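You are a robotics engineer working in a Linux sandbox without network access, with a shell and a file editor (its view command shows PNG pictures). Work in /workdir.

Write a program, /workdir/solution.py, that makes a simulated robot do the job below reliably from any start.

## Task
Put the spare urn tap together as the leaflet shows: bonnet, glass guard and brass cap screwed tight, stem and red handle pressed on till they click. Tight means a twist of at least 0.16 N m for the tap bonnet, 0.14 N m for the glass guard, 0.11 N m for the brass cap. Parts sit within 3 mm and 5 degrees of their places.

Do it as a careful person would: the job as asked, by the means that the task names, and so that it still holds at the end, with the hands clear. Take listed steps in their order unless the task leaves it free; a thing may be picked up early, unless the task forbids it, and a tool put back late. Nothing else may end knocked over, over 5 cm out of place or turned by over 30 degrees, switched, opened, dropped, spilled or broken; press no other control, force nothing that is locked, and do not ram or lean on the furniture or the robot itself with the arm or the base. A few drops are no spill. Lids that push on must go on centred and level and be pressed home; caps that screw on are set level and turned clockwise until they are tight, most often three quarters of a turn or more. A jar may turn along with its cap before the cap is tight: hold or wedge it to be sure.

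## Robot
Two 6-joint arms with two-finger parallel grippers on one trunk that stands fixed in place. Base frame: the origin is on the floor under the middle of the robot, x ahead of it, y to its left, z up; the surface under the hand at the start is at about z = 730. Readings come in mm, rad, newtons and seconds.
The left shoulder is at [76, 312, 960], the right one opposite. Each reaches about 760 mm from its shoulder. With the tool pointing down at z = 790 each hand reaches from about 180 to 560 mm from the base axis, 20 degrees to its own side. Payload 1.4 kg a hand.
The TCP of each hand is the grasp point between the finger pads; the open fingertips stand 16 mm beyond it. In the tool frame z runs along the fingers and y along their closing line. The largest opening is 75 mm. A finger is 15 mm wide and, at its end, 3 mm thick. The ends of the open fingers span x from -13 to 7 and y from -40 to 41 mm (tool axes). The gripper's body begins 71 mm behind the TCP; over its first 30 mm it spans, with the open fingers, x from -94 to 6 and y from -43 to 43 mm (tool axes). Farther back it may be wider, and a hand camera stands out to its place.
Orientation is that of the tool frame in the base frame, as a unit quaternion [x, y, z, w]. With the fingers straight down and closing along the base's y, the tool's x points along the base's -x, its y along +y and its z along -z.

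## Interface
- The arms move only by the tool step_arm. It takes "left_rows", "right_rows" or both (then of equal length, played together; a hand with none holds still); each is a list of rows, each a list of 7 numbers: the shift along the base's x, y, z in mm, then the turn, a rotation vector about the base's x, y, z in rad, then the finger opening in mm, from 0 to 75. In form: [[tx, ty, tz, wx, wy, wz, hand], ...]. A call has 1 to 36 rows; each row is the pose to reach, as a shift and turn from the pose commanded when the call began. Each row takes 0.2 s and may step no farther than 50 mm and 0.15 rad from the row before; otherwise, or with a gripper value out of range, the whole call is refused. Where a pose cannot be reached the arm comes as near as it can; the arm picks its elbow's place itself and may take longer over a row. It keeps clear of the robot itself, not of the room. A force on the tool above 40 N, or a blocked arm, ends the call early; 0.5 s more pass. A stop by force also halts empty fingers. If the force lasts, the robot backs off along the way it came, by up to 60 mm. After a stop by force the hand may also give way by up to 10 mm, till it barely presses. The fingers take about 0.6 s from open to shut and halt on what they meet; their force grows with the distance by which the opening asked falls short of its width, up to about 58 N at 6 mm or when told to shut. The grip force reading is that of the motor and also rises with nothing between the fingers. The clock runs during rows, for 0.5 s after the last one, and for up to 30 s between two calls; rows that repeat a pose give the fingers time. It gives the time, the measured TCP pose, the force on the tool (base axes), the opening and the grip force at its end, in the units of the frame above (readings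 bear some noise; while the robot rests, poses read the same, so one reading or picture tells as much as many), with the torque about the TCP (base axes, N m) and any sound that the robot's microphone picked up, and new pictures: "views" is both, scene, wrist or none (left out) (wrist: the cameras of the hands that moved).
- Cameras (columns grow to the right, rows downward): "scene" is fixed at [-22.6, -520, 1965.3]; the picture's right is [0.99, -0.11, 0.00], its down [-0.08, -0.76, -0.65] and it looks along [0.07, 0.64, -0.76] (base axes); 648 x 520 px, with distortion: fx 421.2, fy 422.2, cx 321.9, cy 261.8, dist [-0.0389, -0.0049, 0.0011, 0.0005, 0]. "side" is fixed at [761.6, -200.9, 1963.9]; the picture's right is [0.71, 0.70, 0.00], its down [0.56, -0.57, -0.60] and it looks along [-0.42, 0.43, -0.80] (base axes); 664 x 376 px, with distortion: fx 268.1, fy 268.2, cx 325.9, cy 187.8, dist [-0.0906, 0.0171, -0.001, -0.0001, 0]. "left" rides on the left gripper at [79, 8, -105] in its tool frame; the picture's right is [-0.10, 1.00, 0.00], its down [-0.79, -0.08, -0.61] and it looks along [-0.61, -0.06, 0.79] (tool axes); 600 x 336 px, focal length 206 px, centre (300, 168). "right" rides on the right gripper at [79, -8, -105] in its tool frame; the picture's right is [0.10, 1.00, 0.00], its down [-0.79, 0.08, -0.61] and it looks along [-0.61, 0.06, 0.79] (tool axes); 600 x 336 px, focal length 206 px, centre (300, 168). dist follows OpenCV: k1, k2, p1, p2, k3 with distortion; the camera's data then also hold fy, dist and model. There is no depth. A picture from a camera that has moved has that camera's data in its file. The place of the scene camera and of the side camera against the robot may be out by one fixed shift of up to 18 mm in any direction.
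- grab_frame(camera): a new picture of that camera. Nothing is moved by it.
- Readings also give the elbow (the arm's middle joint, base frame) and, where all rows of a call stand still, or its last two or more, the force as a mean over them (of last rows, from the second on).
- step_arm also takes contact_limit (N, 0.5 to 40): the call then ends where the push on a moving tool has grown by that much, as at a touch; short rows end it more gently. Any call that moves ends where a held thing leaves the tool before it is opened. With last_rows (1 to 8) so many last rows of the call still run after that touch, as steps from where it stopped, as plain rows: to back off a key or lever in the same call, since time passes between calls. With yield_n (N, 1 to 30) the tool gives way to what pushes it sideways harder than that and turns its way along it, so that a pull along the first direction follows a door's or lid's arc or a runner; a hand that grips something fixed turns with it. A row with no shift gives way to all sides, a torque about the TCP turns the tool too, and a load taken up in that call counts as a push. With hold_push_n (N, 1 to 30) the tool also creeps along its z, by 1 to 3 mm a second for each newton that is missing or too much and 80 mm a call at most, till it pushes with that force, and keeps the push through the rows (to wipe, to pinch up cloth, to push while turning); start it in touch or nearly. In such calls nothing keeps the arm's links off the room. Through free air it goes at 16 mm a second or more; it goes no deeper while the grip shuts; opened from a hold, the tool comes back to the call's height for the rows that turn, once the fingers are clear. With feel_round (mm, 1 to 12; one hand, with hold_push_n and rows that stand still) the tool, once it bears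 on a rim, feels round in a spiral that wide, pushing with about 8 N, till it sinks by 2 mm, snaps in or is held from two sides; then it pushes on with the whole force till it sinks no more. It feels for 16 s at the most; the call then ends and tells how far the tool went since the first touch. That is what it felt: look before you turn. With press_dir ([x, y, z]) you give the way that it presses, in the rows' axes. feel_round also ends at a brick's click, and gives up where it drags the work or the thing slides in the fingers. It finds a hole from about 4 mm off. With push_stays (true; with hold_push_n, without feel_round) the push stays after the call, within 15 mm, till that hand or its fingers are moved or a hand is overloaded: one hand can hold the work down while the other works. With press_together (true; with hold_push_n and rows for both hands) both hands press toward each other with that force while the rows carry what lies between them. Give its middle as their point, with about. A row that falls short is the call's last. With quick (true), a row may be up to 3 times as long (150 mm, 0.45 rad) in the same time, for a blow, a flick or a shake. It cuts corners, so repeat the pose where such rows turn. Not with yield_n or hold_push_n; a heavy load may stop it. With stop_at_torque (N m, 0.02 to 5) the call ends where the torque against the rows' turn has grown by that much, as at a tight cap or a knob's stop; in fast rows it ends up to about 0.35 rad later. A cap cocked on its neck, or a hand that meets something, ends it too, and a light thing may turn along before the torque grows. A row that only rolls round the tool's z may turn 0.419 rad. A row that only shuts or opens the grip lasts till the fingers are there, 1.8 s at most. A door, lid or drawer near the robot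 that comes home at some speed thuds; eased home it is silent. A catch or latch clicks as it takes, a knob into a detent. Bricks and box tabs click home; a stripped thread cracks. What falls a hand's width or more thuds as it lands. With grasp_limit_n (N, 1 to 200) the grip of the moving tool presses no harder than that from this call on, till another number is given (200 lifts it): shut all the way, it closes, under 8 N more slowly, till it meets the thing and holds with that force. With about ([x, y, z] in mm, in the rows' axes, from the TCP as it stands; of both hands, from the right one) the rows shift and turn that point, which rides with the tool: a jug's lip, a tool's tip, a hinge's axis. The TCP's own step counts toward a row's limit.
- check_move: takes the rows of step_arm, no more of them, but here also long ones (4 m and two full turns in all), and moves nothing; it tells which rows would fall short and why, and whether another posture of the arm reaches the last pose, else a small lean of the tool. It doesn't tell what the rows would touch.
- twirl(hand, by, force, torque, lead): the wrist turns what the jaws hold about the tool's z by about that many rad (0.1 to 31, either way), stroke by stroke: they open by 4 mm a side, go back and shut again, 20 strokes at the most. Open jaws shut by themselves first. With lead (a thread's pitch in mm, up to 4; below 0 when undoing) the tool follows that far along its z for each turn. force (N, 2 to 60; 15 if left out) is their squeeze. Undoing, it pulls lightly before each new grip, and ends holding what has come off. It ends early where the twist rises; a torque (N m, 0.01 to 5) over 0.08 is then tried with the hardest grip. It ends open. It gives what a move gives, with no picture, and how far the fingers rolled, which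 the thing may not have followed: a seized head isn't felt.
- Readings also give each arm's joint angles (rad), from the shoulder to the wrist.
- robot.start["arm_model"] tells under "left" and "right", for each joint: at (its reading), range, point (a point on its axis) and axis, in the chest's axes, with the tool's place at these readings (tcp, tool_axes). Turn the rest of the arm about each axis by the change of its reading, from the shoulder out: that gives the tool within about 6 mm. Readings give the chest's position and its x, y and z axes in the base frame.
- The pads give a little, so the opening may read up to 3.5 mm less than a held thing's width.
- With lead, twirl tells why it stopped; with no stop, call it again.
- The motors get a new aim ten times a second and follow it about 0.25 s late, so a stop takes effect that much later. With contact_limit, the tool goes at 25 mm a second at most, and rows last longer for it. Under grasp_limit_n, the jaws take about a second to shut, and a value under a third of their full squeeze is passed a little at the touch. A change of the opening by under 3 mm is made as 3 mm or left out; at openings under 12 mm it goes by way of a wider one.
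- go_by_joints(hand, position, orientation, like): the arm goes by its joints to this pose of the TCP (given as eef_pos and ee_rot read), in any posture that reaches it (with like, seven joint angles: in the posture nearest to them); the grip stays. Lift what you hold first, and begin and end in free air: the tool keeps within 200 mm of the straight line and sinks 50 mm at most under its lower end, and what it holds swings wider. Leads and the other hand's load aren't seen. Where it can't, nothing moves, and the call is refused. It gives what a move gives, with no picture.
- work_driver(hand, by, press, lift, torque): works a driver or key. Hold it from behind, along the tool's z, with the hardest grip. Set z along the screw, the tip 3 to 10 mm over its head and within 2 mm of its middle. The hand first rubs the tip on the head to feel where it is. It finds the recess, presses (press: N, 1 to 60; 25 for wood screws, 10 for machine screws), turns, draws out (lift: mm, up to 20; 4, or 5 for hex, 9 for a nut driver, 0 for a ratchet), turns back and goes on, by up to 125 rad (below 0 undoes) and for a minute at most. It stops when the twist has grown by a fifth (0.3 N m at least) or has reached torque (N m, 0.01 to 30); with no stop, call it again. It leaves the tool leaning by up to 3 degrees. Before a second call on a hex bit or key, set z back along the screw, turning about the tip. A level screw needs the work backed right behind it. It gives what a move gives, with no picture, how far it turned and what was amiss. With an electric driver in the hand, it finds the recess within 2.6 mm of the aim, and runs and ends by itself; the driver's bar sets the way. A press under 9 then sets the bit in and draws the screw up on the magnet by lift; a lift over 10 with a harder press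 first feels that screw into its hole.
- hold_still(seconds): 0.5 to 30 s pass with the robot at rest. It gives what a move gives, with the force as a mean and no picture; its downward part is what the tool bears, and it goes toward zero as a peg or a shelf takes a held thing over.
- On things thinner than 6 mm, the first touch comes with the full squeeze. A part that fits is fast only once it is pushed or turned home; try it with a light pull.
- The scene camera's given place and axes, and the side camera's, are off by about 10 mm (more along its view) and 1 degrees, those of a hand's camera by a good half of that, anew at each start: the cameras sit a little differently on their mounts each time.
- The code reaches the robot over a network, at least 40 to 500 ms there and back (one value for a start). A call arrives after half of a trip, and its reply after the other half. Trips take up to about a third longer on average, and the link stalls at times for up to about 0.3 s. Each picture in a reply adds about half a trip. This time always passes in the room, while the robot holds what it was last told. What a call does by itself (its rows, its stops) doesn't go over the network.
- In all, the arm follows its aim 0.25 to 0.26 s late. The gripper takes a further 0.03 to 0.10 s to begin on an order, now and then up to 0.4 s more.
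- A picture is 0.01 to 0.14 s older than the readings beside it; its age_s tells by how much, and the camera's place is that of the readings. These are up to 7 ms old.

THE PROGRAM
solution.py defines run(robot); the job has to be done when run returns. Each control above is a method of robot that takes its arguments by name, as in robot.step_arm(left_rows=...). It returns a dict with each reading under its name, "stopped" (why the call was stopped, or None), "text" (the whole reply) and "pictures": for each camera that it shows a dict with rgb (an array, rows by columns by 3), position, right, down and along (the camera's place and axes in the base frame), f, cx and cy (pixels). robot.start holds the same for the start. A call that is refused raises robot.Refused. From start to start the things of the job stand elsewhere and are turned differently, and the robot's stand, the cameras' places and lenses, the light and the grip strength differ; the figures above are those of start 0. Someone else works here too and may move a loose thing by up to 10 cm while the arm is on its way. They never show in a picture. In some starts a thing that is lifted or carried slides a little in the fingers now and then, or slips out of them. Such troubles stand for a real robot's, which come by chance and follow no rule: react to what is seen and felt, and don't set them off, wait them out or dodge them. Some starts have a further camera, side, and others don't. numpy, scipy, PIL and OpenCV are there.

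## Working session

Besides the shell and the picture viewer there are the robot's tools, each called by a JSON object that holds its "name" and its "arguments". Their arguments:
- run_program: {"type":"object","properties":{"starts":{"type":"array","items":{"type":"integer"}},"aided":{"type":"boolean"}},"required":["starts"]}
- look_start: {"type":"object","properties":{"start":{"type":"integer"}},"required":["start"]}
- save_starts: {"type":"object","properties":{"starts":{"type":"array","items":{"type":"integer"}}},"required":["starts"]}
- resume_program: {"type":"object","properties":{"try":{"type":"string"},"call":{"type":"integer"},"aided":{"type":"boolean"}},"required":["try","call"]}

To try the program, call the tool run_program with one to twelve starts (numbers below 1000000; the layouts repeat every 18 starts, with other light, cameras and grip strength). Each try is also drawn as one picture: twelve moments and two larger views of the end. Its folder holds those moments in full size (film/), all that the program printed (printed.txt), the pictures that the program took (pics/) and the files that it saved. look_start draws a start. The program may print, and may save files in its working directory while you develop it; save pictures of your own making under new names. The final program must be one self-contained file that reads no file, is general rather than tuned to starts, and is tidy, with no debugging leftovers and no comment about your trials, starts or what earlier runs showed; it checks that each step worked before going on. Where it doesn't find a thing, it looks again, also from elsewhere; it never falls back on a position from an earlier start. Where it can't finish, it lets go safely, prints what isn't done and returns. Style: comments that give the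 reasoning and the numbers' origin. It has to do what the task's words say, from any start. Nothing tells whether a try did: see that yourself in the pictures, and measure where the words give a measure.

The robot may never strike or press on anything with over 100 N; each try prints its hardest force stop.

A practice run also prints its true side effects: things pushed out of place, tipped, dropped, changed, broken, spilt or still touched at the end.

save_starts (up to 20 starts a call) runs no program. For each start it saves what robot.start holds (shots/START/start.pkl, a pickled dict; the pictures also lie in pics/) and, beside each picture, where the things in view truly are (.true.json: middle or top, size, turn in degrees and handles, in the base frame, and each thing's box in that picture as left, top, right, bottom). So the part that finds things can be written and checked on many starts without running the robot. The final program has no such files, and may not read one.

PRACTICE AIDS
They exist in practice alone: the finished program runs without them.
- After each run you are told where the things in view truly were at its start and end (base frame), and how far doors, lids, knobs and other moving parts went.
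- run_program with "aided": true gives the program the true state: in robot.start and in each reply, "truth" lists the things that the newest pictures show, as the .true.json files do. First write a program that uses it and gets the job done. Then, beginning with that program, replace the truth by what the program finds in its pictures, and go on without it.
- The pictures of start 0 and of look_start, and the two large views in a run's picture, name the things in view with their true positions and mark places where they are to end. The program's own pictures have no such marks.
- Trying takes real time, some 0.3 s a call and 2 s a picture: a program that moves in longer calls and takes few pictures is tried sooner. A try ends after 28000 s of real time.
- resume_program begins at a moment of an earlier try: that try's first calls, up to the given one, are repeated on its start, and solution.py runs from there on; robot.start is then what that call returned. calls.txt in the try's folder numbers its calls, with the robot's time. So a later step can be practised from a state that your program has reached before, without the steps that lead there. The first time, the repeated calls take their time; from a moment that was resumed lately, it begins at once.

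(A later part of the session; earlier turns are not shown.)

```bash
cd /workdir; cat src/c_vision.py src/d_kinematics.py
```

```text
# ----------------------------------------------------------------------------------------------
# Pictures, and the fitting of known shapes to the edges in them
# ----------------------------------------------------------------------------------------------
def ramp(value, low, high):
    return np.clip((value - low) / (high - low), 0, 1)


def sample(image, uv):
    uv = uv.astype(np.float32)
    return cv2.remap(image, uv[..., 0], uv[..., 1], cv2.INTER_LINEAR,
                     borderMode=cv2.BORDER_REPLICATE)


class View:
    """One picture of a hand's camera, with the pose that it was taken from."""

    def __init__(self, picture, T):
        self.T, self.f = T, picture["f"]
        self.centre = np.array([picture["cx"], picture["cy"]]) - 0.5
        rgb = np.asarray(picture["rgb"], np.float32)
        self.size = np.array(rgb.shape[1::-1])
        self.image = cv2.GaussianBlur(rgb, (0, 0), 0.6) / self.grey_of(rgb)
        self.screens = []  # (shape, pose) of what may hide things in this picture
        self.maps = {}

    @staticmethod
    def grey_of(rgb):
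        """The colour of the grey table, which shows this camera's cast and brightness."""
        pixels = cv2.blur(rgb, (5, 5))[2::4, 2::4].reshape(-1, 3) + 1
        pixels = pixels[pixels.max(1) < 1.45 * pixels.min(1)]
        light = pixels.sum(1)
        bright = pixels[light >= np.percentile(light, 60)]
        return np.median(bright, 0).astype(np.float32)

    def project(self, points):
        local = (points - self.T[:3, 3]) @ self.T[:3, :3]
        return self.centre + self.f * local[..., :2] / np.maximum(local[..., 2:], 1)

    def ray(self, uv):
        flat = (np.asarray(uv, float) - self.centre) / self.f
        return np.concatenate([flat, np.ones_like(flat[..., :1])], -1) @ self.T[:3, :3].T

    def on_level(self, uv, z):
        ray = self.ray(uv)
        return self.T[:3, 3] + ray * (z - self.T[2, 3]) / np.minimum(ray[..., 2:], -1e-3)

    def within(self, uv, margin):
        return ((uv >= margin) & (uv <= self.size - 1 - margin)).all(-1)

    def overlap(self, shape, T, other, place):
        """Whether two shapes' bounding balls meet as seen from here."""
        a, b = T[:3, 3] - self.T[:3, 3], place[:3, 3] - self.T[:3, 3]
        sines = np.array([shape.radius / norm(a), other.radius / norm(b)])
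        return sines.max() > 0.95 or angle(a, b) < np.arcsin(sines).sum()

    def open_to(self, points, but=None):
        """Whether each point is in the picture and behind none of the screens."""
        eye = self.T[:3, 3]
        clear = self.within(self.project(points), 2) & ((points - eye) @ self.T[:3, 2] > 20)
        for screen, place in self.screens:
            if clear.any() and screen is not but:
                back = inv(place)
                clear[clear] = screen.first_hit(carry(back, eye), carry(back, points[clear])) > 1
        return clear

    @cached_property
    def tones(self):
        """Per pixel: brightness (the lit table is 1), warmth log(r/b) and greenness."""
        r, g, b = cv2.split(cv2.GaussianBlur(self.image, (0, 0), 0.5) + 0.06)
        return (r + g + b) / 3 - 0.06, np.log(r / b), np.log(g * g / (r * b)) / 2

    @cached_property
    def on_board(self):
        """1 where a board lies behind the pixel."""
        mask = np.zeros(self.image.shape[:2], np.uint8)
        for shape, T in self.screens:
            if shape in BOARDS:
                corners = carry(T, shape.solids[0][1])
                if ((corners - self.T[:3, 3]) @ self.T[:3, 2]).min() > 10:
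                    outline = cv2.convexHull((16 * self.project(corners)).astype(np.int32))
                    cv2.fillConvexPoly(mask, outline, 1, shift=4)
        return cv2.erode(mask, None, iterations=2).astype(np.float32)

    @cached_property
    def against_table(self):
        """Per pixel: how much brighter (as a share) and warmer it is than the table around."""
        light, warm, green = self.tones
        table = (light > 0.4) & (abs(warm) < 0.15) & (abs(green) < 0.04) & (self.on_board == 0)
        table = cv2.erode(table.astype(np.float32), None, iterations=2)
        share = cv2.blur(table, (71, 71)) + 0.01
        level = (cv2.blur(table * light, (71, 71)) + 0.01) / share
        return light / level - 1, cv2.GaussianBlur(warm, (0, 0), 1) - cv2.blur(
            table * warm, (71, 71)) / share

    def likeness(self, material):
        """For each pixel, from 0 to 1, how well its colour suits the material."""
        if material not in self.maps:
            self.maps = dict(list(self.maps.items())[-3:])  # each takes a megabyte
            self.maps[material] = self.rate(material, *self.tones).astype(np.float32)
        return self.maps[material]

    def rate(self, material, light, warm, green):
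        """The limits lie between the tones of each material and those of table and boards."""
        neutral = ramp(-abs(warm), -0.6, -0.3)
        if material == "blue":
            return ramp(-warm, 0.3, 0.6)
        if material == "green":
            return (ramp(-light, -1.0, -0.8) * ramp(-abs(warm), -0.4, -0.25)
                    * ramp(green, 0.018, 0.06))
        if material == "finger":
            return ramp(-light, -0.7, -0.25) * neutral
        if material == "black":
            return ramp(-light, -0.6, -0.2) * neutral * ramp(-green, -0.07, -0.02)
        if material == "white":  # a little brighter and creamier than the table
            lift, tint = self.against_table
            return ramp(light, 0.3, 0.5) * ramp(-abs(warm), -0.4, -0.15) * np.maximum(
                self.on_board, ramp(tint + lift / 5, 0.015, 0.06))
        if material == "brass":
            return ramp(warm, 0.15, 0.7) * ramp(green, 0.0, 0.1)
        if material == "red":
            return ramp(warm, 0.1, 0.6) * ramp(-green, 0.02, 0.12)
        if material == "orange":
            return ramp(warm, 0.1, 0.7) * ramp(-green, -0.02, 0.04)
        if material == "glass":
            return (ramp(light, 0.45, 0.7) * ramp(green, 0.025, 0.07) * ramp(warm, -0.7, -0.4)
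                    * ramp(-warm, -0.15, 0))
        # Chrome is less blue than a board, and bluer or more streaky than the table.
        steep = norm(np.dstack([cv2.Sobel(self.image, cv2.CV_32F, 1 - k, k, scale=1 / 8)
                                for k in (0, 1)]), axis=2)
        streaks = cv2.morphologyEx(steep, cv2.MORPH_CLOSE, np.ones((5, 5)))
        streaks = ramp(cv2.erode(streaks, None, iterations=2), 0.015, 0.05)
        return ramp(warm, -0.7, -0.4) * ramp(-warm, -0.4, -0.2) * ramp(-abs(green), -0.1, -0.05) * (
            np.maximum.reduce([self.on_board, streaks, ramp(-self.against_table[1], 0.04, 0.11)]))


class Edges:
    """Points along those edges of a shape at pose T that a view can see."""

    def __init__(self, shape, T, view, most=260, creases=True):
        eye = carry(inv(T), view.T[:3, 3])
        front = np.einsum("ejk,ek->ej", shape.faces, eye - shape.ends[:, 0]) > 0
        rim = front[:, 0] != front[:, 1]
        ahead = (carry(inv(view.T) @ T, shape.ends)[..., 2] > 15).all(1)
        chosen = np.flatnonzero(ahead & (rim | (front[:, 0] & shape.sharp & creases)))
        ends = view.project(carry(T, shape.ends[chosen]))
        run = ends[:, 1] - ends[:, 0]
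        length = norm(run, axis=1) + 1e-9
        total = np.cumsum(length)
        self.step = max(1.5, length.sum() / most)
        marks = np.arange(self.step / 2, length.sum() - 1e-6, self.step)
        k = np.searchsorted(total, marks)
        edge = chosen[k]
        back = ((total[k] - marks) / length[k])[:, None]
        points = shape.ends[edge, 1] * (1 - back) + shape.ends[edge, 0] * back
        out = np.cross(shape.ends[edge, 1] - shape.ends[edge, 0], points - eye)
        out *= (np.sign((out * shape.faces[edge].sum(1)).sum(1) + 1e-9)
                / (norm(out, axis=1) + 1e-9))[:, None]
        hit = shape.first_hit(eye, points + 0.3 * out)
        depth = norm(points - eye, axis=1)
        outer = np.isinf(hit)
        # Where two solids merely abut, their end faces give no edge in the picture.
        buried = shape.distance(points + 0.2 * shape.faces[edge, 0] - 0.1 * shape.faces[edge, 1]
                                ) < 0
        buried |= shape.distance(points + 0.2 * shape.faces[edge, 1] - 0.1 * shape.faces[edge, 0]
                                 ) < 0
        keep = ((1 - hit) * depth < 1.5) & ~buried & (outer | creases)
        self.outline = (keep & outer).sum() * self.step
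        world, out = carry(T, points), out @ T[:3, :3].T
        uv = view.project(world)
        keep &= view.within(uv, 3)
        for screen, place in view.screens:
            if screen is not shape and keep.any() and view.overlap(shape, T, screen, place):
                back = inv(place)
                for side in (-2.5, 2.5):  # pixels: an edge needs a little room on both sides
                    beside = world[keep] + out[keep] * (side * depth[keep, None] / view.f)
                    keep[keep] = screen.first_hit(carry(back, view.T[:3, 3]),
                                                  carry(back, beside)) > 1
        self.points, self.uv, self.outer = world[keep], uv[keep], outer[keep]
        self.kinds, self.owners = shape.kinds[edge[keep]], shape.owners[edge[keep]]
        normal = out[keep] @ view.T[:3, :2]
        self.normals = normal / (norm(normal, axis=1, keepdims=True) + 1e-9)
        self.shape, self.view = shape, view

    def measure(self, reach):
        """Offset (px, outward) and strength (0 to 1) of the best picture edge near each point."""
        view, half = self.view, int(2 * reach) + 5
        offsets = np.arange(-half, half + 1) / 2
        line = self.uv[:, None] + offsets[:, None] * self.normals[:, None]
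        along = self.normals[:, None, ::-1] * [1, -1]
        colour = sum(sample(view.image, line + s * along) for s in (-1, 0, 1)) / 3
        steep = norm(colour[:, 2:] - colour[:, :-2], axis=2)
        like = np.zeros(line.shape[:2])
        least = np.zeros((len(line), 1))
        for kind in np.unique(self.kinds):
            material, these = self.shape.materials[kind], self.kinds == kind
            like[these] = sample(view.likeness(material), line[these])
            least[these] = 0.5 if material in ("chrome", "white", "glass") else 0.04
        inside, outside = like[:, :-8], like[:, 8:]
        before, mid, after = steep[:, 2:-4], steep[:, 3:-3], steep[:, 4:-2]
        suits = np.where(self.outer[:, None], least + (1 - least) * ramp(inside - outside, 0, 0.35),
                         0.6 * np.maximum(inside, outside))
        strength = suits * mid ** 2 / (mid ** 2 + 0.07 ** 2) * ((mid >= before) & (mid > after))
        merit = strength * mid ** 0.3 * np.exp(-0.5 * (offsets[4:-4] / (0.7 * reach)) ** 2)
        at = np.arange(len(line)), merit.argmax(1)
        bend = np.minimum(before[at] - 2 * mid[at] + after[at], -1e-9)
        return (offsets[4:-4][at[1]] + np.clip((before[at] - after[at]) / bend / 4, -0.3, 0.3),
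                strength[at])

    def slopes(self, origin):
        """How each point's offset changes with a twist of the shape about origin."""
        view = self.view
        local = (self.points - view.T[:3, 3]) @ view.T[:3, :3]
        rate = np.c_[self.normals, -(self.normals * local[:, :2]).sum(1) / local[:, 2]]
        rate = (rate * view.f / local[:, 2:]) @ view.T[:3, :3].T
        return np.c_[rate, np.cross(self.points - origin, rate)]


def all_round(normals, shares):
    """The mean of shares along an outline, made low if some direction has none: a stripe on
    something else suits two sides of a part, but not its ends."""
    if not len(normals):
        return 0.0
    slack = 0.04 * len(normals) * np.eye(2)
    return np.sqrt(np.linalg.det(normals.T @ (normals * shares[:, None]) + shares.mean() * slack)
                   / np.linalg.det(normals.T @ normals + slack))


class Fit:
    """The pose of a shape that best explains the edges in some views.

    prior and doubt (columns of twists) say where it is expected. reaches are the distances in
    pixels over which edges are sought, round by round. The results are T; support, the share
    of the visible outline that lies on picture edges; seen, the visible share of the outline;
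    and information, the inverse covariance that the pictures alone give."""

    def __init__(self, shape, views, prior, doubt, start=None, reaches=(5, 3, 2, 1.5, 1.5),
                 most=260):
        self.T = prior if start is None else start
        self.support, self.seen, self.good = 0.0, 0.0, False
        stiffness = np.linalg.inv(doubt @ doubt.T + np.diag([1e-4] * 3 + [1e-8] * 3))
        for reach in reaches:
            H, g, found, visible, whole = np.zeros((6, 6)), np.zeros(6), 0.0, 1e-9, 1e-9
            for view in views:
                edges = Edges(shape, self.T, view, most, creases=reach <= 3)
                whole += edges.outline
                if len(edges.uv) < 6:
                    continue
                offset, strength = edges.measure(reach)
                J = edges.slopes(self.T[:3, 3])
                # Edge errors are about 0.4 px and hang together over some 6 px of outline.
                weight = strength * min(1, edges.step / 6) / 0.4 ** 2
                weight /= (1 + (offset / (0.6 * reach)) ** 2) ** 2
                H += J.T @ (J * weight[:, None])
                g += J.T @ (weight * offset)
                found += edges.outer.sum() * edges.step * all_round(
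                    edges.normals[edges.outer], (strength * np.exp(-0.5 * offset ** 2))[edges.outer])
                visible += edges.outer.sum() * edges.step
            trust = min(1, (2 / reach) ** 2)
            step = np.linalg.solve(trust * H + stiffness,
                                   trust * g + stiffness @ twist_to(self.T, prior))
            self.T = moved(self.T, step)
            self.support, self.seen = found / visible, visible / whole
            self.information, self.pull = H, g - H @ step


def misfits(shape, poses, view):
    """How badly a shaded drawing of the shape at each pose matches the picture (a logarithm).

    Outlines alone hardly tell a part's two ends apart; holes, steps and chamfers do. The colour
    is taken to depend smoothly on the surface's direction, and is fitted for each pose."""
    outlines = [view.project(carry(T, shape.hull)) for T in poses]
    low = np.maximum(np.vstack(outlines).min(0) - 6, 0).astype(int)
    high = np.minimum(np.vstack(outlines).max(0) + 7, view.size).astype(int)
    if (high - low).min() < 16:
        return np.zeros(len(poses))
    width, height = high - low
    uv = np.mgrid[0:height:0.5, 0:width:0.5][::-1].reshape(2, -1).T + low - 0.25
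    eye, rays = view.T[:3, 3], view.ray(uv)
    drawings = []
    for T in poses:
        origin, ways = carry(inv(T), eye), rays @ T[:3, :3]
        depth = shape.first_hit(origin, origin + ways)
        hit = np.isfinite(depth)
        points = origin + depth[hit, None] * ways[hit]
        normal = np.stack([shape.distance(points + 0.3 * way) - shape.distance(points - 0.3 * way)
                           for way in np.eye(3)], 1) / 0.6
        hole = sum((abs(points[:, 2:] - z) < 0.05) * (norm(points[:, :2], axis=1)[:, None] < radius)
                   for z, radius in shape.mouths) + 0 * points[:, :1]
        terms = np.zeros((len(uv), 13), np.float32)
        terms[hit] = np.c_[0 * hole + 1, (1 - hole) * np.c_[
            normal, normal * normal[:, [1, 2, 0]], normal ** 2], hole, hole * points[:, :2] / 5]
        drawings.append(np.dstack([cv2.GaussianBlur(term.reshape(height, 2, width, 2).mean((1, 3)),
                                                    (0, 0), 0.9) for term in terms.T]))
    picture = view.image[low[1]:high[1], low[0]:high[0]]
    zone = np.max([drawing[..., 0] for drawing in drawings], axis=0) > 0.03
    behind = cv2.inpaint(np.clip(picture * 150, 0, 255).astype(np.uint8), zone.astype(np.uint8), 3,
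                         cv2.INPAINT_NS) / 150
    rows, columns = np.nonzero(zone)
    near = norm(poses[0][:3, 3] - eye) - shape.radius / 2
    rays = view.ray(np.c_[columns, rows] + low)
    zone[zone] = view.open_to(eye + rays * near / norm(rays, axis=1)[:, None], shape)
    errors = []
    for T, drawing in zip(poses, drawings):
        terms, weight = drawing[zone], np.ones((zone.sum(), 1))
        colours = picture[zone] - (1 - terms[:, :1]) * behind[zone]
        for _ in range(3):  # highlights count for less
            shades = np.linalg.solve(terms.T @ (weight * terms) + 1e-3 * np.eye(13),
                                     terms.T @ (weight * colours))
            error = np.hypot(norm(terms @ shades - colours, axis=1), 0.03)
            weight = 0.03 / error[:, None]
        errors.append(np.log(error.sum() + 1))
        # A true hole that faces the camera shows a quarter of its rim or more as an edge.
        edges = Edges(shape, T, view)
        rim = edges.owners >= len(shape.solids)
        if rim.sum() > 5:
            offset, strength = edges.measure(1.5)
            shown = (strength * np.exp(-0.5 * (offset / 0.8) ** 2))[rim].mean()
            errors[-1] += 6 * (T[:3, 2] @ unit(T[:3, 3] - eye)) ** 2 * (0.25 - shown)
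    return np.array(errors)
# ----------------------------------------------------------------------------------------------
# Kinematics. The numbers are those of robot.start["arm_model"], with the joints counted about
# +z, +y, +y, +y, +z and +x of the arm stretched out ahead.
# ----------------------------------------------------------------------------------------------
UPPER_ARM, FOREARM = np.array([0, 0, 264.0]), np.array([245.0, 0, 60])
SHOULDER_OUT, WRIST_LINK, WRIST_TO_TCP = 20.0, 74.0, np.array([44, 0, 166.25])
TOOL_AT_REST = np.array([[0, 0, 1.0], [0, 1, 0], [-1, 0, 0]])
JOINT_LOW = np.array([-2.5, -1.53, 0.03, -1.535, -1.535, -2.059])
JOINT_HIGH = np.array([2.5, 2.059, 3.05, 1.535, 1.535, 2.059])
JOINT_STIFFNESS = 1e3 * np.array([330, 330, 330, 13.5, 13.5, 11])  # N mm per rad, from pushing
ECCENTRIC = np.array([0.45, 0.45, 0.45, 0.15, 0.15, 0.15])  # degrees, once per turn of a joint


def facing(azimuth, tilt=0.0, roll=0.0):
    """Tool axes: fingers down, raised by tilt toward azimuth, with the camera under them."""
    return turn(azimuth * Z) @ turn(-tilt * Y) @ np.diag([-1.0, 1, -1]) @ turn(roll * Z)


class Chain:
    def __init__(self, base):
        self.base = base
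        # The readings are truest with the tool pointing down ahead of the shoulder.
        self.usual = self.joint_twists(self.solve(pose(base + [400, 0, -130], facing(0))))[0]
        self.usual[3:] = 0

    def forward(self, q):
        """The tool's pose, and a point on and the direction of each joint's axis."""
        links = (SHOULDER_OUT * X, UPPER_ARM, FOREARM, WRIST_LINK * X, 0 * X, 0 * X)
        R, p, points, axes = np.eye(3), self.base, [], []
        for value, axis, link in zip(q - [0, 0, np.pi / 2, 0, 0, 0], (Z, Y, Y, Y, Z, X), links):
            points.append(p)
            axes.append(R @ axis)
            R = R @ turn(value * axis)
            p = p + R @ link
        R = R @ TOOL_AT_REST
        return pose(p + R @ WRIST_TO_TCP, R), np.array(points), np.array(axes)

    def solve(self, T, strict=True):
        """Joint angles for one tool pose or a stack of them; NaN where it is out of reach."""
        wrist = T[..., :3, 3] - T[..., :3, :3] @ WRIST_TO_TCP - self.base
        swivel = np.arctan2(wrist[..., 1], wrist[..., 0])
        c, s = np.cos(swivel)[..., None], np.sin(swivel)[..., None]
        R = T[..., :3, :3] @ TOOL_AT_REST.T
        out, side, up = c * R[..., 0, :] + s * R[..., 1, :], c * R[..., 1, :] - s * R[..., 0, :], \
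            R[..., 2, :]
        pitch = np.arctan2(-up[..., 0], out[..., 0])
        yaw, roll = np.arcsin(np.clip(side[..., 0], -1, 1)), np.arctan2(-side[..., 2], side[..., 1])
        r = np.hypot(wrist[..., 0], wrist[..., 1]) - SHOULDER_OUT - WRIST_LINK * np.cos(pitch)
        z = wrist[..., 2] + WRIST_LINK * np.sin(pitch)
        a, b = norm(UPPER_ARM), norm(FOREARM)
        cosine = (r * r + z * z - a * a - b * b) / (2 * a * b)
        bend = np.arccos(np.where(abs(cosine) < 1, cosine, np.nan if strict else np.sign(cosine)))
        shoulder = np.arctan2(r, z) - np.arctan2(b * np.sin(bend), a + b * np.cos(bend))
        elbow = bend + np.arctan2(FOREARM[2], FOREARM[0])
        return np.stack([swivel, shoulder, elbow, pitch - shoulder - elbow + np.pi / 2, yaw, roll],
                        -1)

    @staticmethod
    def room(q):
        """The least angle left to a joint's end, or to an elbow too straight to steer by."""
        low = np.maximum(JOINT_LOW, [-9, -9, 0.55, -9, -1.3, -9])
        high = np.minimum(JOINT_HIGH, [9, 9, 2.8, 9, 1.3, 9])
        return np.nan_to_num(np.minimum(q - low, high - q).min(-1), nan=-1.0)

    def joint_twists(self, q):
        """The tool's twist for one degree at each joint, and the hand's weight on each joint."""
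        T, points, axes = self.forward(q)
        weight_at = points[4] + 50 * T[:3, 2]
        load = (np.cross(weight_at - points, -Z) * axes).sum(1) / [1, 400, 400, 100, 100, 100]
        return np.c_[np.cross(axes, T[:3, 3] - points), axes].T * DEG, load

    def pressing(self, T, point, force):
        """The order that makes the tool, at rest at T, press down on a point with this force."""
        q = self.solve(T, strict=False)
        _, points, axes = self.forward(q)
        torques = (np.cross(point - points, -force * Z) * axes).sum(1)
        return self.forward(q + torques / JOINT_STIFFNESS)[0]

    def leverage(self, T, point):
        """The lever (mm) that a vertical push on a point has on the wrist's joints."""
        _, points, axes = self.forward(self.solve(T, strict=False))
        return norm((np.cross(point - points, Z) * axes).sum(1)[3:])

    def error_twists(self, T):
        """The ways in which the true tool may be off its reading T, as columns of twists.

        Each column is one standard deviation (mm, degrees) of what the cameras measure on arms
        of this kind."""
        q = self.solve(T, strict=False)
        joints, load = self.joint_twists(q)
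        return np.c_[
            joints * [0.1, 0.1, 0.1, 1, 1, 1],  # a joint's zero is off
            (joints - self.usual) * [0.05, 0.3, 0.3, 2.4, 0.7, 0.8],  # ditto, but the TCP is true
            (joints * load)[:, 1:5] * [0.8, 0.4, 0.3, 0.9],  # sag under the hand's weight
            (joints * np.tanh(10 * load))[:, 3:5] * [1.1, 0.3],  # play, taken up by that weight
            joints * np.sin(q) * ECCENTRIC, joints * np.cos(q) * ECCENTRIC,
            spread(1.2, 0.3, T[:3, :3]),  # the gripper's seat on the wrist
            lever(T[:3, 3] - self.base) @ spread([0.5, 0.5, 3], 0.7)]  # the arm's, at the table
```

```bash
cd /workdir; cat src/e_world.py src/f_arm.py
```

```text
# ----------------------------------------------------------------------------------------------
# What is known about the bench. The readings of the arms are off by up to 20 mm and 6 degrees,
# so one Kalman filter estimates those errors together with the poses of all things.
# ----------------------------------------------------------------------------------------------
class World:
    def __init__(self):
        self.mean, self.cov = np.zeros(0), np.zeros((0, 0))
        self.things = []

    def claim(self, count):
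        """Room in the state for more unknowns, each with a deviation of 1."""
        first = len(self.mean)
        self.mean = np.r_[self.mean, np.zeros(count)]
        self.cov = block_diag(self.cov, np.eye(count))
        return slice(first, first + count)

    def fade(self, slot, kept, doubt):
        """Keeps only a share of what is known of six unknowns, and adds new doubt to them."""
        self.mean[slot] *= kept
        self.cov[slot] *= kept
        self.cov[:, slot] *= kept
        self.cov[slot, slot] += doubt @ doubt.T

    @staticmethod
    def between(thing, other):
        """How the twist of a thing against another depends on the state."""
        return thing.slopes - lever(thing.T[:3, 3] - other.T[:3, 3]) @ other.slopes

    def doubt(self, thing, other):
        J = self.between(thing, other)
        values, vectors = np.linalg.eigh(J @ self.cov @ J.T)
        return vectors * np.sqrt(np.maximum(values, 0))

    def fit(self, thing, view, start=None):
        """Fits a thing in a view, seeking as widely as its doubt asks for."""
        doubt = self.doubt(thing, view.camera)
        wander = np.hypot(norm(doubt[:3].T @ view.T[:3, :2], 2),
                          norm(doubt[3:], 2) * thing.shape.radius)
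        pixels = 2.5 * wander * view.f / norm(thing.place - view.T[:3, 3])
        reaches = [r for r in (24, 17, 12, 9, 7, 5, 4) if r < pixels] + [3, 2, 1.5, 1.5]
        return Fit(thing.shape, [view], thing.T, doubt, start, reaches)

    def learn(self, thing, camera, fit, own=False):
        """Takes a fit into the state."""
        sight = thing.T[:3, 3] - camera.T[:3, 3]
        far, shape = norm(sight), thing.shape
        # Edges lie some 0.2 px off with light and blur. That tells most on the distance, which
        # comes from the size in the picture (f is 206 px).
        slim = np.ptp(shape.corners[:, 0]) / 2
        across, along = far / 800, far * far / 1000 / slim
        if own:  # what a hand's own camera sees in the hand is off in the same way every time
            along *= 4
        floor = spread([across, across, along], 0.08 + np.array([along / 2, along / 2, across])
                       / shape.radius / DEG, swing(Z, sight))
        damp = np.linalg.inv(np.eye(6) + fit.information @ floor @ floor.T)
        H = damp @ fit.information
        pull = damp @ (fit.pull + fit.information @ twist_to(thing.T, fit.T))
        J = self.between(thing, camera)
        shared = self.cov @ J.T
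        gain = shared @ np.linalg.inv(np.eye(6) + H @ J @ shared)
        self.mean += gain @ pull
        self.cov -= gain @ H @ shared.T
        self.cov = (self.cov + self.cov.T) / 2
        for each in self.things:
            each.local = moved(each.local, self.mean[each.slot])
            self.mean[each.slot] = 0


class Thing:
    """Something with an estimated pose T. It rides on its holder, or else stays in the room."""

    def __init__(self, world, name, shape):
        self.world, self.name, self.shape = world, name, shape
        self.slot = world.claim(6)
        self.holder, self.local, self.known = None, np.eye(4), False
        self.leads = []  # other places where it may be
        world.things.append(self)

    @property
    def T(self):
        return self.local if self.holder is None else self.holder.T @ self.local

    @property
    def place(self):
        return self.T[:3, 3]

    @property
    def own_axes(self):
        """Turns a twist in the holder's axes into one in the base's."""
        return np.eye(6) if self.holder is None else np.kron(np.eye(2), self.holder.T[:3, :3])

    @property
    def slopes(self):
        J = np.zeros((6, len(self.world.mean)))
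        if self.holder is not None:
            J = lever(self.place - self.holder.place) @ self.holder.slopes
        J[:, self.slot] += self.own_axes
        return J

    def put(self, T, doubt, holder=None):
        """Forgets where it was."""
        self.holder, self.known = holder, True
        self.local = T if holder is None else inv(holder.T) @ T
        self.world.fade(self.slot, 0, self.own_axes.T @ doubt)

    def loosen(self, doubt):
        """It may have moved by so much."""
        self.world.fade(self.slot, 1, self.own_axes.T @ doubt)

    def mark(self, other):
        """Stays where another thing is now, and shares its doubt."""
        J, cov = other.slopes, self.world.cov
        self.local, rows = other.T, J @ cov
        cov[self.slot], cov[:, self.slot] = rows, rows.T
        cov[self.slot, self.slot] = rows @ J.T
# ----------------------------------------------------------------------------------------------
# An arm: where its tool truly is, and how to bring it somewhere
# ----------------------------------------------------------------------------------------------
TOUCH = 3.2  # N upward; the joints' friction makes up to 2.5 N of that reading


class Trouble(Exception):
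    """A step did not work."""


def read_pose(reply, side):
    return pose(reply[side + "_eef_pos"], Rotation.from_quat(reply[side + "_ee_rot"]).as_matrix())


def camera_pose(picture):
    axes = np.array([picture["right"], picture["down"], picture["along"]]).T
    return pose(picture["position"], Rotation.from_matrix(axes).as_matrix())


def line(A, B, step=25, swing_step=0.1):
    """Poses along the straight way from A to B, without A."""
    twist = twist_to(A, B)
    count = int(max(norm(twist[:3]) / step, norm(twist[3:]) / swing_step) + 0.999) or 1
    return [moved(A, twist * k / count) for k in range(1, count + 1)]


class Arm:
    UNEVEN = spread(0.8, 0.15)  # what the error model leaves over, from posture to posture

    def __init__(self, bench, side):
        self.bench, self.world, self.side = bench, bench.world, side
        start = bench.robot.start
        self.sign = 1 if side == "left" else -1
        first, second = start["arm_model"][side]["point"][:2]
        self.chain = Chain(np.array(start["chest position"]) + [first[0], first[1], second[2]])
        self.aim = self.reading = read_pose(start, side)
        self.model = self.world.claim(self.chain.error_twists(self.reading).shape[1])
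        self.rest = self.world.claim(6)
        self.world.fade(self.rest, 0, self.UNEVEN)
        self.ordered = 75.0
        self.note(start)
        self.camera = Thing(self.world, "camera", None)
        mount = self.T @ inv(self.reading) @ camera_pose(start["pictures"][side])
        self.camera.put(mount, spread([3.5, 3.5, 8], 0.35, mount[:3, :3]), self)

    def note(self, reply):
        reading = read_pose(reply, self.side)
        twist = twist_to(self.reading, reading)
        kept = np.exp(-norm(twist[:3]) / 80 - norm(twist[3:]) / (25 * DEG))
        self.world.fade(self.rest, kept, np.sqrt(1 - kept ** 2) * self.UNEVEN)
        self.reading, self.errors = reading, self.chain.error_twists(reading)
        self.opening = reply[self.side + "_opening"]
        self.force = np.array(reply[self.side + "_force"])
        self.torque = np.array(reply[self.side + "_torque"])

    @property
    def T(self):
        mean = self.world.mean
        return moved(self.reading, self.errors @ mean[self.model] + mean[self.rest])

    @property
    def place(self):
        return self.T[:3, 3]

    @property
    def slopes(self):
        J = np.zeros((6, len(self.world.mean)))
        J[:, self.model], J[:, self.rest] = self.errors, np.eye(6)
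        return J

    @property
    def shape(self):
        return gripper(round(2 * self.opening) / 2)

    @property
    def load(self):
        """The parts in this hand."""
        return [part for part in self.bench.parts.values() if part.holder is self]

    def reading_at(self, T):
        """What the arm will read when its tool is truly at T."""
        mean, reading = self.world.mean, T
        for _ in range(3):
            error = self.chain.error_twists(reading) @ mean[self.model] + mean[self.rest]
            reading = moved(T, -error)
        return reading

    def room(self, T):
        return self.chain.room(self.chain.solve(self.reading_at(T)))

    def azimuth(self, point):
        return heading(point - self.chain.base)

    def play(self, aims, opening=None, **options):
        """Sends poses, in the terms of the readings, as rows. Returns the last reply."""
        self.ordered = self.ordered if opening is None else float(np.clip(opening, 0, 75))
        # 20 rows of 0.14 rad stay under half a turn, beyond which rotation vectors jump.
        while True:
            twists = [twist_to(self.aim, aim) for aim in aims[:36]]
            count = next((k for k, t in enumerate(twists) if norm(t[3:]) > 2), len(twists))
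            rows = [[*map(float, twist), self.ordered] for twist in twists[:count]]
            reply = self.bench.call("step_arm", **{self.side + "_rows": rows}, **options)
            self.aim, aims = aims[count - 1], aims[count:]
            reply["short"] = self.side + " hand out of reach" in reply["text"] and self.astray()
            if reply["stopped"] or reply["short"]:
                self.aim, aims = self.reading, []  # the robot takes back the rest of the order
            for arm in self.bench.arms:
                arm.check_load(arm is self and "left the tool" in (reply["stopped"] or ""))
            if not aims:
                return reply

    def check_load(self, felt):
        """Notices that a part has slipped out; even the stem keeps the fingers 6 mm apart."""
        for part in self.load:
            if felt or self.opening < 3:
                part.leads = [np.r_[part.place[:2], self.bench.ground(part.place) + 10]]
                part.holder, part.known = None, False
                raise Trouble(f"the {part.name} slipped out of the hand")

    def astray(self):
        """Whether the tool is farther from its order than friction leaves it in free air."""
        lag = twist_to(self.aim, self.reading)
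        return norm(lag[:3]) > 6 or norm(lag[3:]) > 2 * DEG

    def grip(self, opening, force=200):
        self.play([self.aim], opening, grasp_limit_n=force)

    def sweep(self, A, B):
        """Poses from A to B with all joints turning evenly, without A."""
        first, last = self.chain.solve(np.array([A, B]), strict=False)
        for count in range(1, 200):
            way = [self.chain.forward(q)[0] for q in np.linspace(first, last, count + 1)]
            steps = np.array([twist_to(*pair) for pair in zip(way, way[1:])])
            if norm(steps[:, :3], axis=1).max() < 40 and norm(steps[:, 3:], axis=1).max() < 0.12:
                return way[1:-1] + [B]

    def slide(self, T, step=20, opening=None, **options):
        """Goes straight to the true pose T."""
        return self.play(line(self.aim, self.reading_at(T), step), opening, **options)

    def correct(self, T, **options):
        """Adds to the order what the tool lacks to be at the true pose T."""
        return self.play(line(self.aim, moved(self.aim, twist_to(self.T, T)), 5, 0.05), **options)

    def settle(self, T, within=0.5):
        """Takes out the 1 to 2 mm that the joints' friction leaves between order and tool."""
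        for _ in range(5):
            error = twist_to(self.T, T)
            if norm(error[:3]) < within and norm(error[3:]) < 0.6 * DEG:
                return
            self.correct(T)

    def glide(self, T, step=3.0, touch=TOUCH):
        """Goes straight to T in short moves, each of which makes up for the one before. Returns
        whether it got there, rather than touching something below on the way."""
        for point in line(self.T, T, step) + [T] * 2:
            if norm(self.place - T[:3, 3]) < 0.6:
                break
            if self.correct(point)["stopped"]:
                raise Trouble(f"the {self.side} arm was stopped")
            if self.force[2] > touch:
                return False
        return True

    def relax(self):
        """Stops pressing on what is below."""
        for _ in range(8):
            if self.force[2] < 2:
                return
            self.play([shifted(self.aim, 1.5 * Z)])

    def body(self, T):
        """Balls (x, y, z, radius) that cover the hand and the forearm."""
        joints = self.chain.forward(self.chain.solve(T, strict=False))[1]
        hand = [(-4, 0, 0, 30), (-25, 0, -40, 52), (-44, 0, -85, 62), (-44, 0, -150, 45),
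                (75, 0, -110, 34), (30, 0, -110, 25)]
        return np.vstack([np.c_[carry(T, np.array(hand)[:, :3]), np.array(hand)[:, 3]],
                          np.c_[np.linspace(joints[2], joints[3], 5), [48] * 5]])

    def apart(self, T, bodies):
        """The least gap between this arm at T and the balls of the other."""
        mine = self.body(T)
        return (norm(mine[:, None, :3] - bodies[:, :3], axis=2) - mine[:, 3:] - bodies[:, 3]).min()

    def clearance(self, T, opening, things, load=(), floor=TABLE + 30, above=0):
        """The least gap of the hand at T, and of its load, from things and from a floor that is
        high enough to spare parts whose place isn't known."""
        gap = np.inf
        for shape, place in [(bulk(round(opening)), T)] + [(p.shape, T @ p.local) for p in load]:
            corners = carry(place, shape.corners)
            gap = min(gap, corners[:, 2].min() - floor)
            low, high = corners.min(0) - 30, corners.max(0) + 30
            for thing in things:
                points = carry(thing.T, thing.shape.skin)
                points = points[((points > low) & (points < high)).all(1) & (points[:, 2] > above)]
                if len(points):
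                    gap = min(gap, shape.distance(carry(inv(place), points)).min())
                    if not above:
                        gap = min(gap, thing.shape.distance(carry(inv(thing.T), corners)).min())
        return gap

    def route(self, T, rise):
        """Poses that lead up, across and down to T, bent where a joint would pass its end."""
        def allowed(P):
            q = self.chain.solve(P, strict=False)
            return self.chain.forward(np.clip(q, JOINT_LOW + 0.07, JOINT_HIGH - 0.07))[0]

        level = min(self.place[2], T[2, 3]) + rise
        A, B = (shifted(end, max(0, level - end[2, 3]) * Z) for end in (self.T, T))
        way = line(self.T, A, 25) + self.sweep(allowed(A), allowed(B)) + line(B, T, 25)
        return [allowed(P) for P in way[:-1]] + [T]

    def travel(self, T, opening=None):
        """Goes to the true pose T, rising as high on the way as it takes to touch nothing."""
        things, load, other = self.bench.obstacles(), self.load, self.bench.other(self)
        bodies = other.body(other.T)
        width = self.opening if opening is None else max(self.opening, opening)

        def gap(P):
            return min(self.clearance(P, width, things, load), self.apart(P, bodies))

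        ends = [(end[:3, 3], gap(end)) for end in (self.T, T)]
        best, way = -10, None
        for rise in (0, 30, 60, 100, 150, 200, 260):
            poses = self.route(T, rise)
            # 15 mm to spare are wanted, but near its ends the way can't have much more than they.
            spare = min(gap(P) - min(15, *(there - 1 + norm(P[:3, 3] - end) / 4
                                           for end, there in ends)) for P in poses)
            if spare > best:
                best, way = spare, poses
            if spare > 0:
                break
        if way is None:
            raise Trouble(f"the {self.side} arm has no free way")
        aims = [self.aim] + [self.reading_at(P) for P in way]
        reply = self.play(sum((line(*pair, 45, 0.14) for pair in zip(aims, aims[1:])), []), opening)
        if reply["stopped"] or reply["short"] and self.slide(T)["short"]:
            raise Trouble(f"the {self.side} arm was stopped on its way")
        if self.astray():  # after a stop, the order isn't known exactly
            self.aim = self.reading
```

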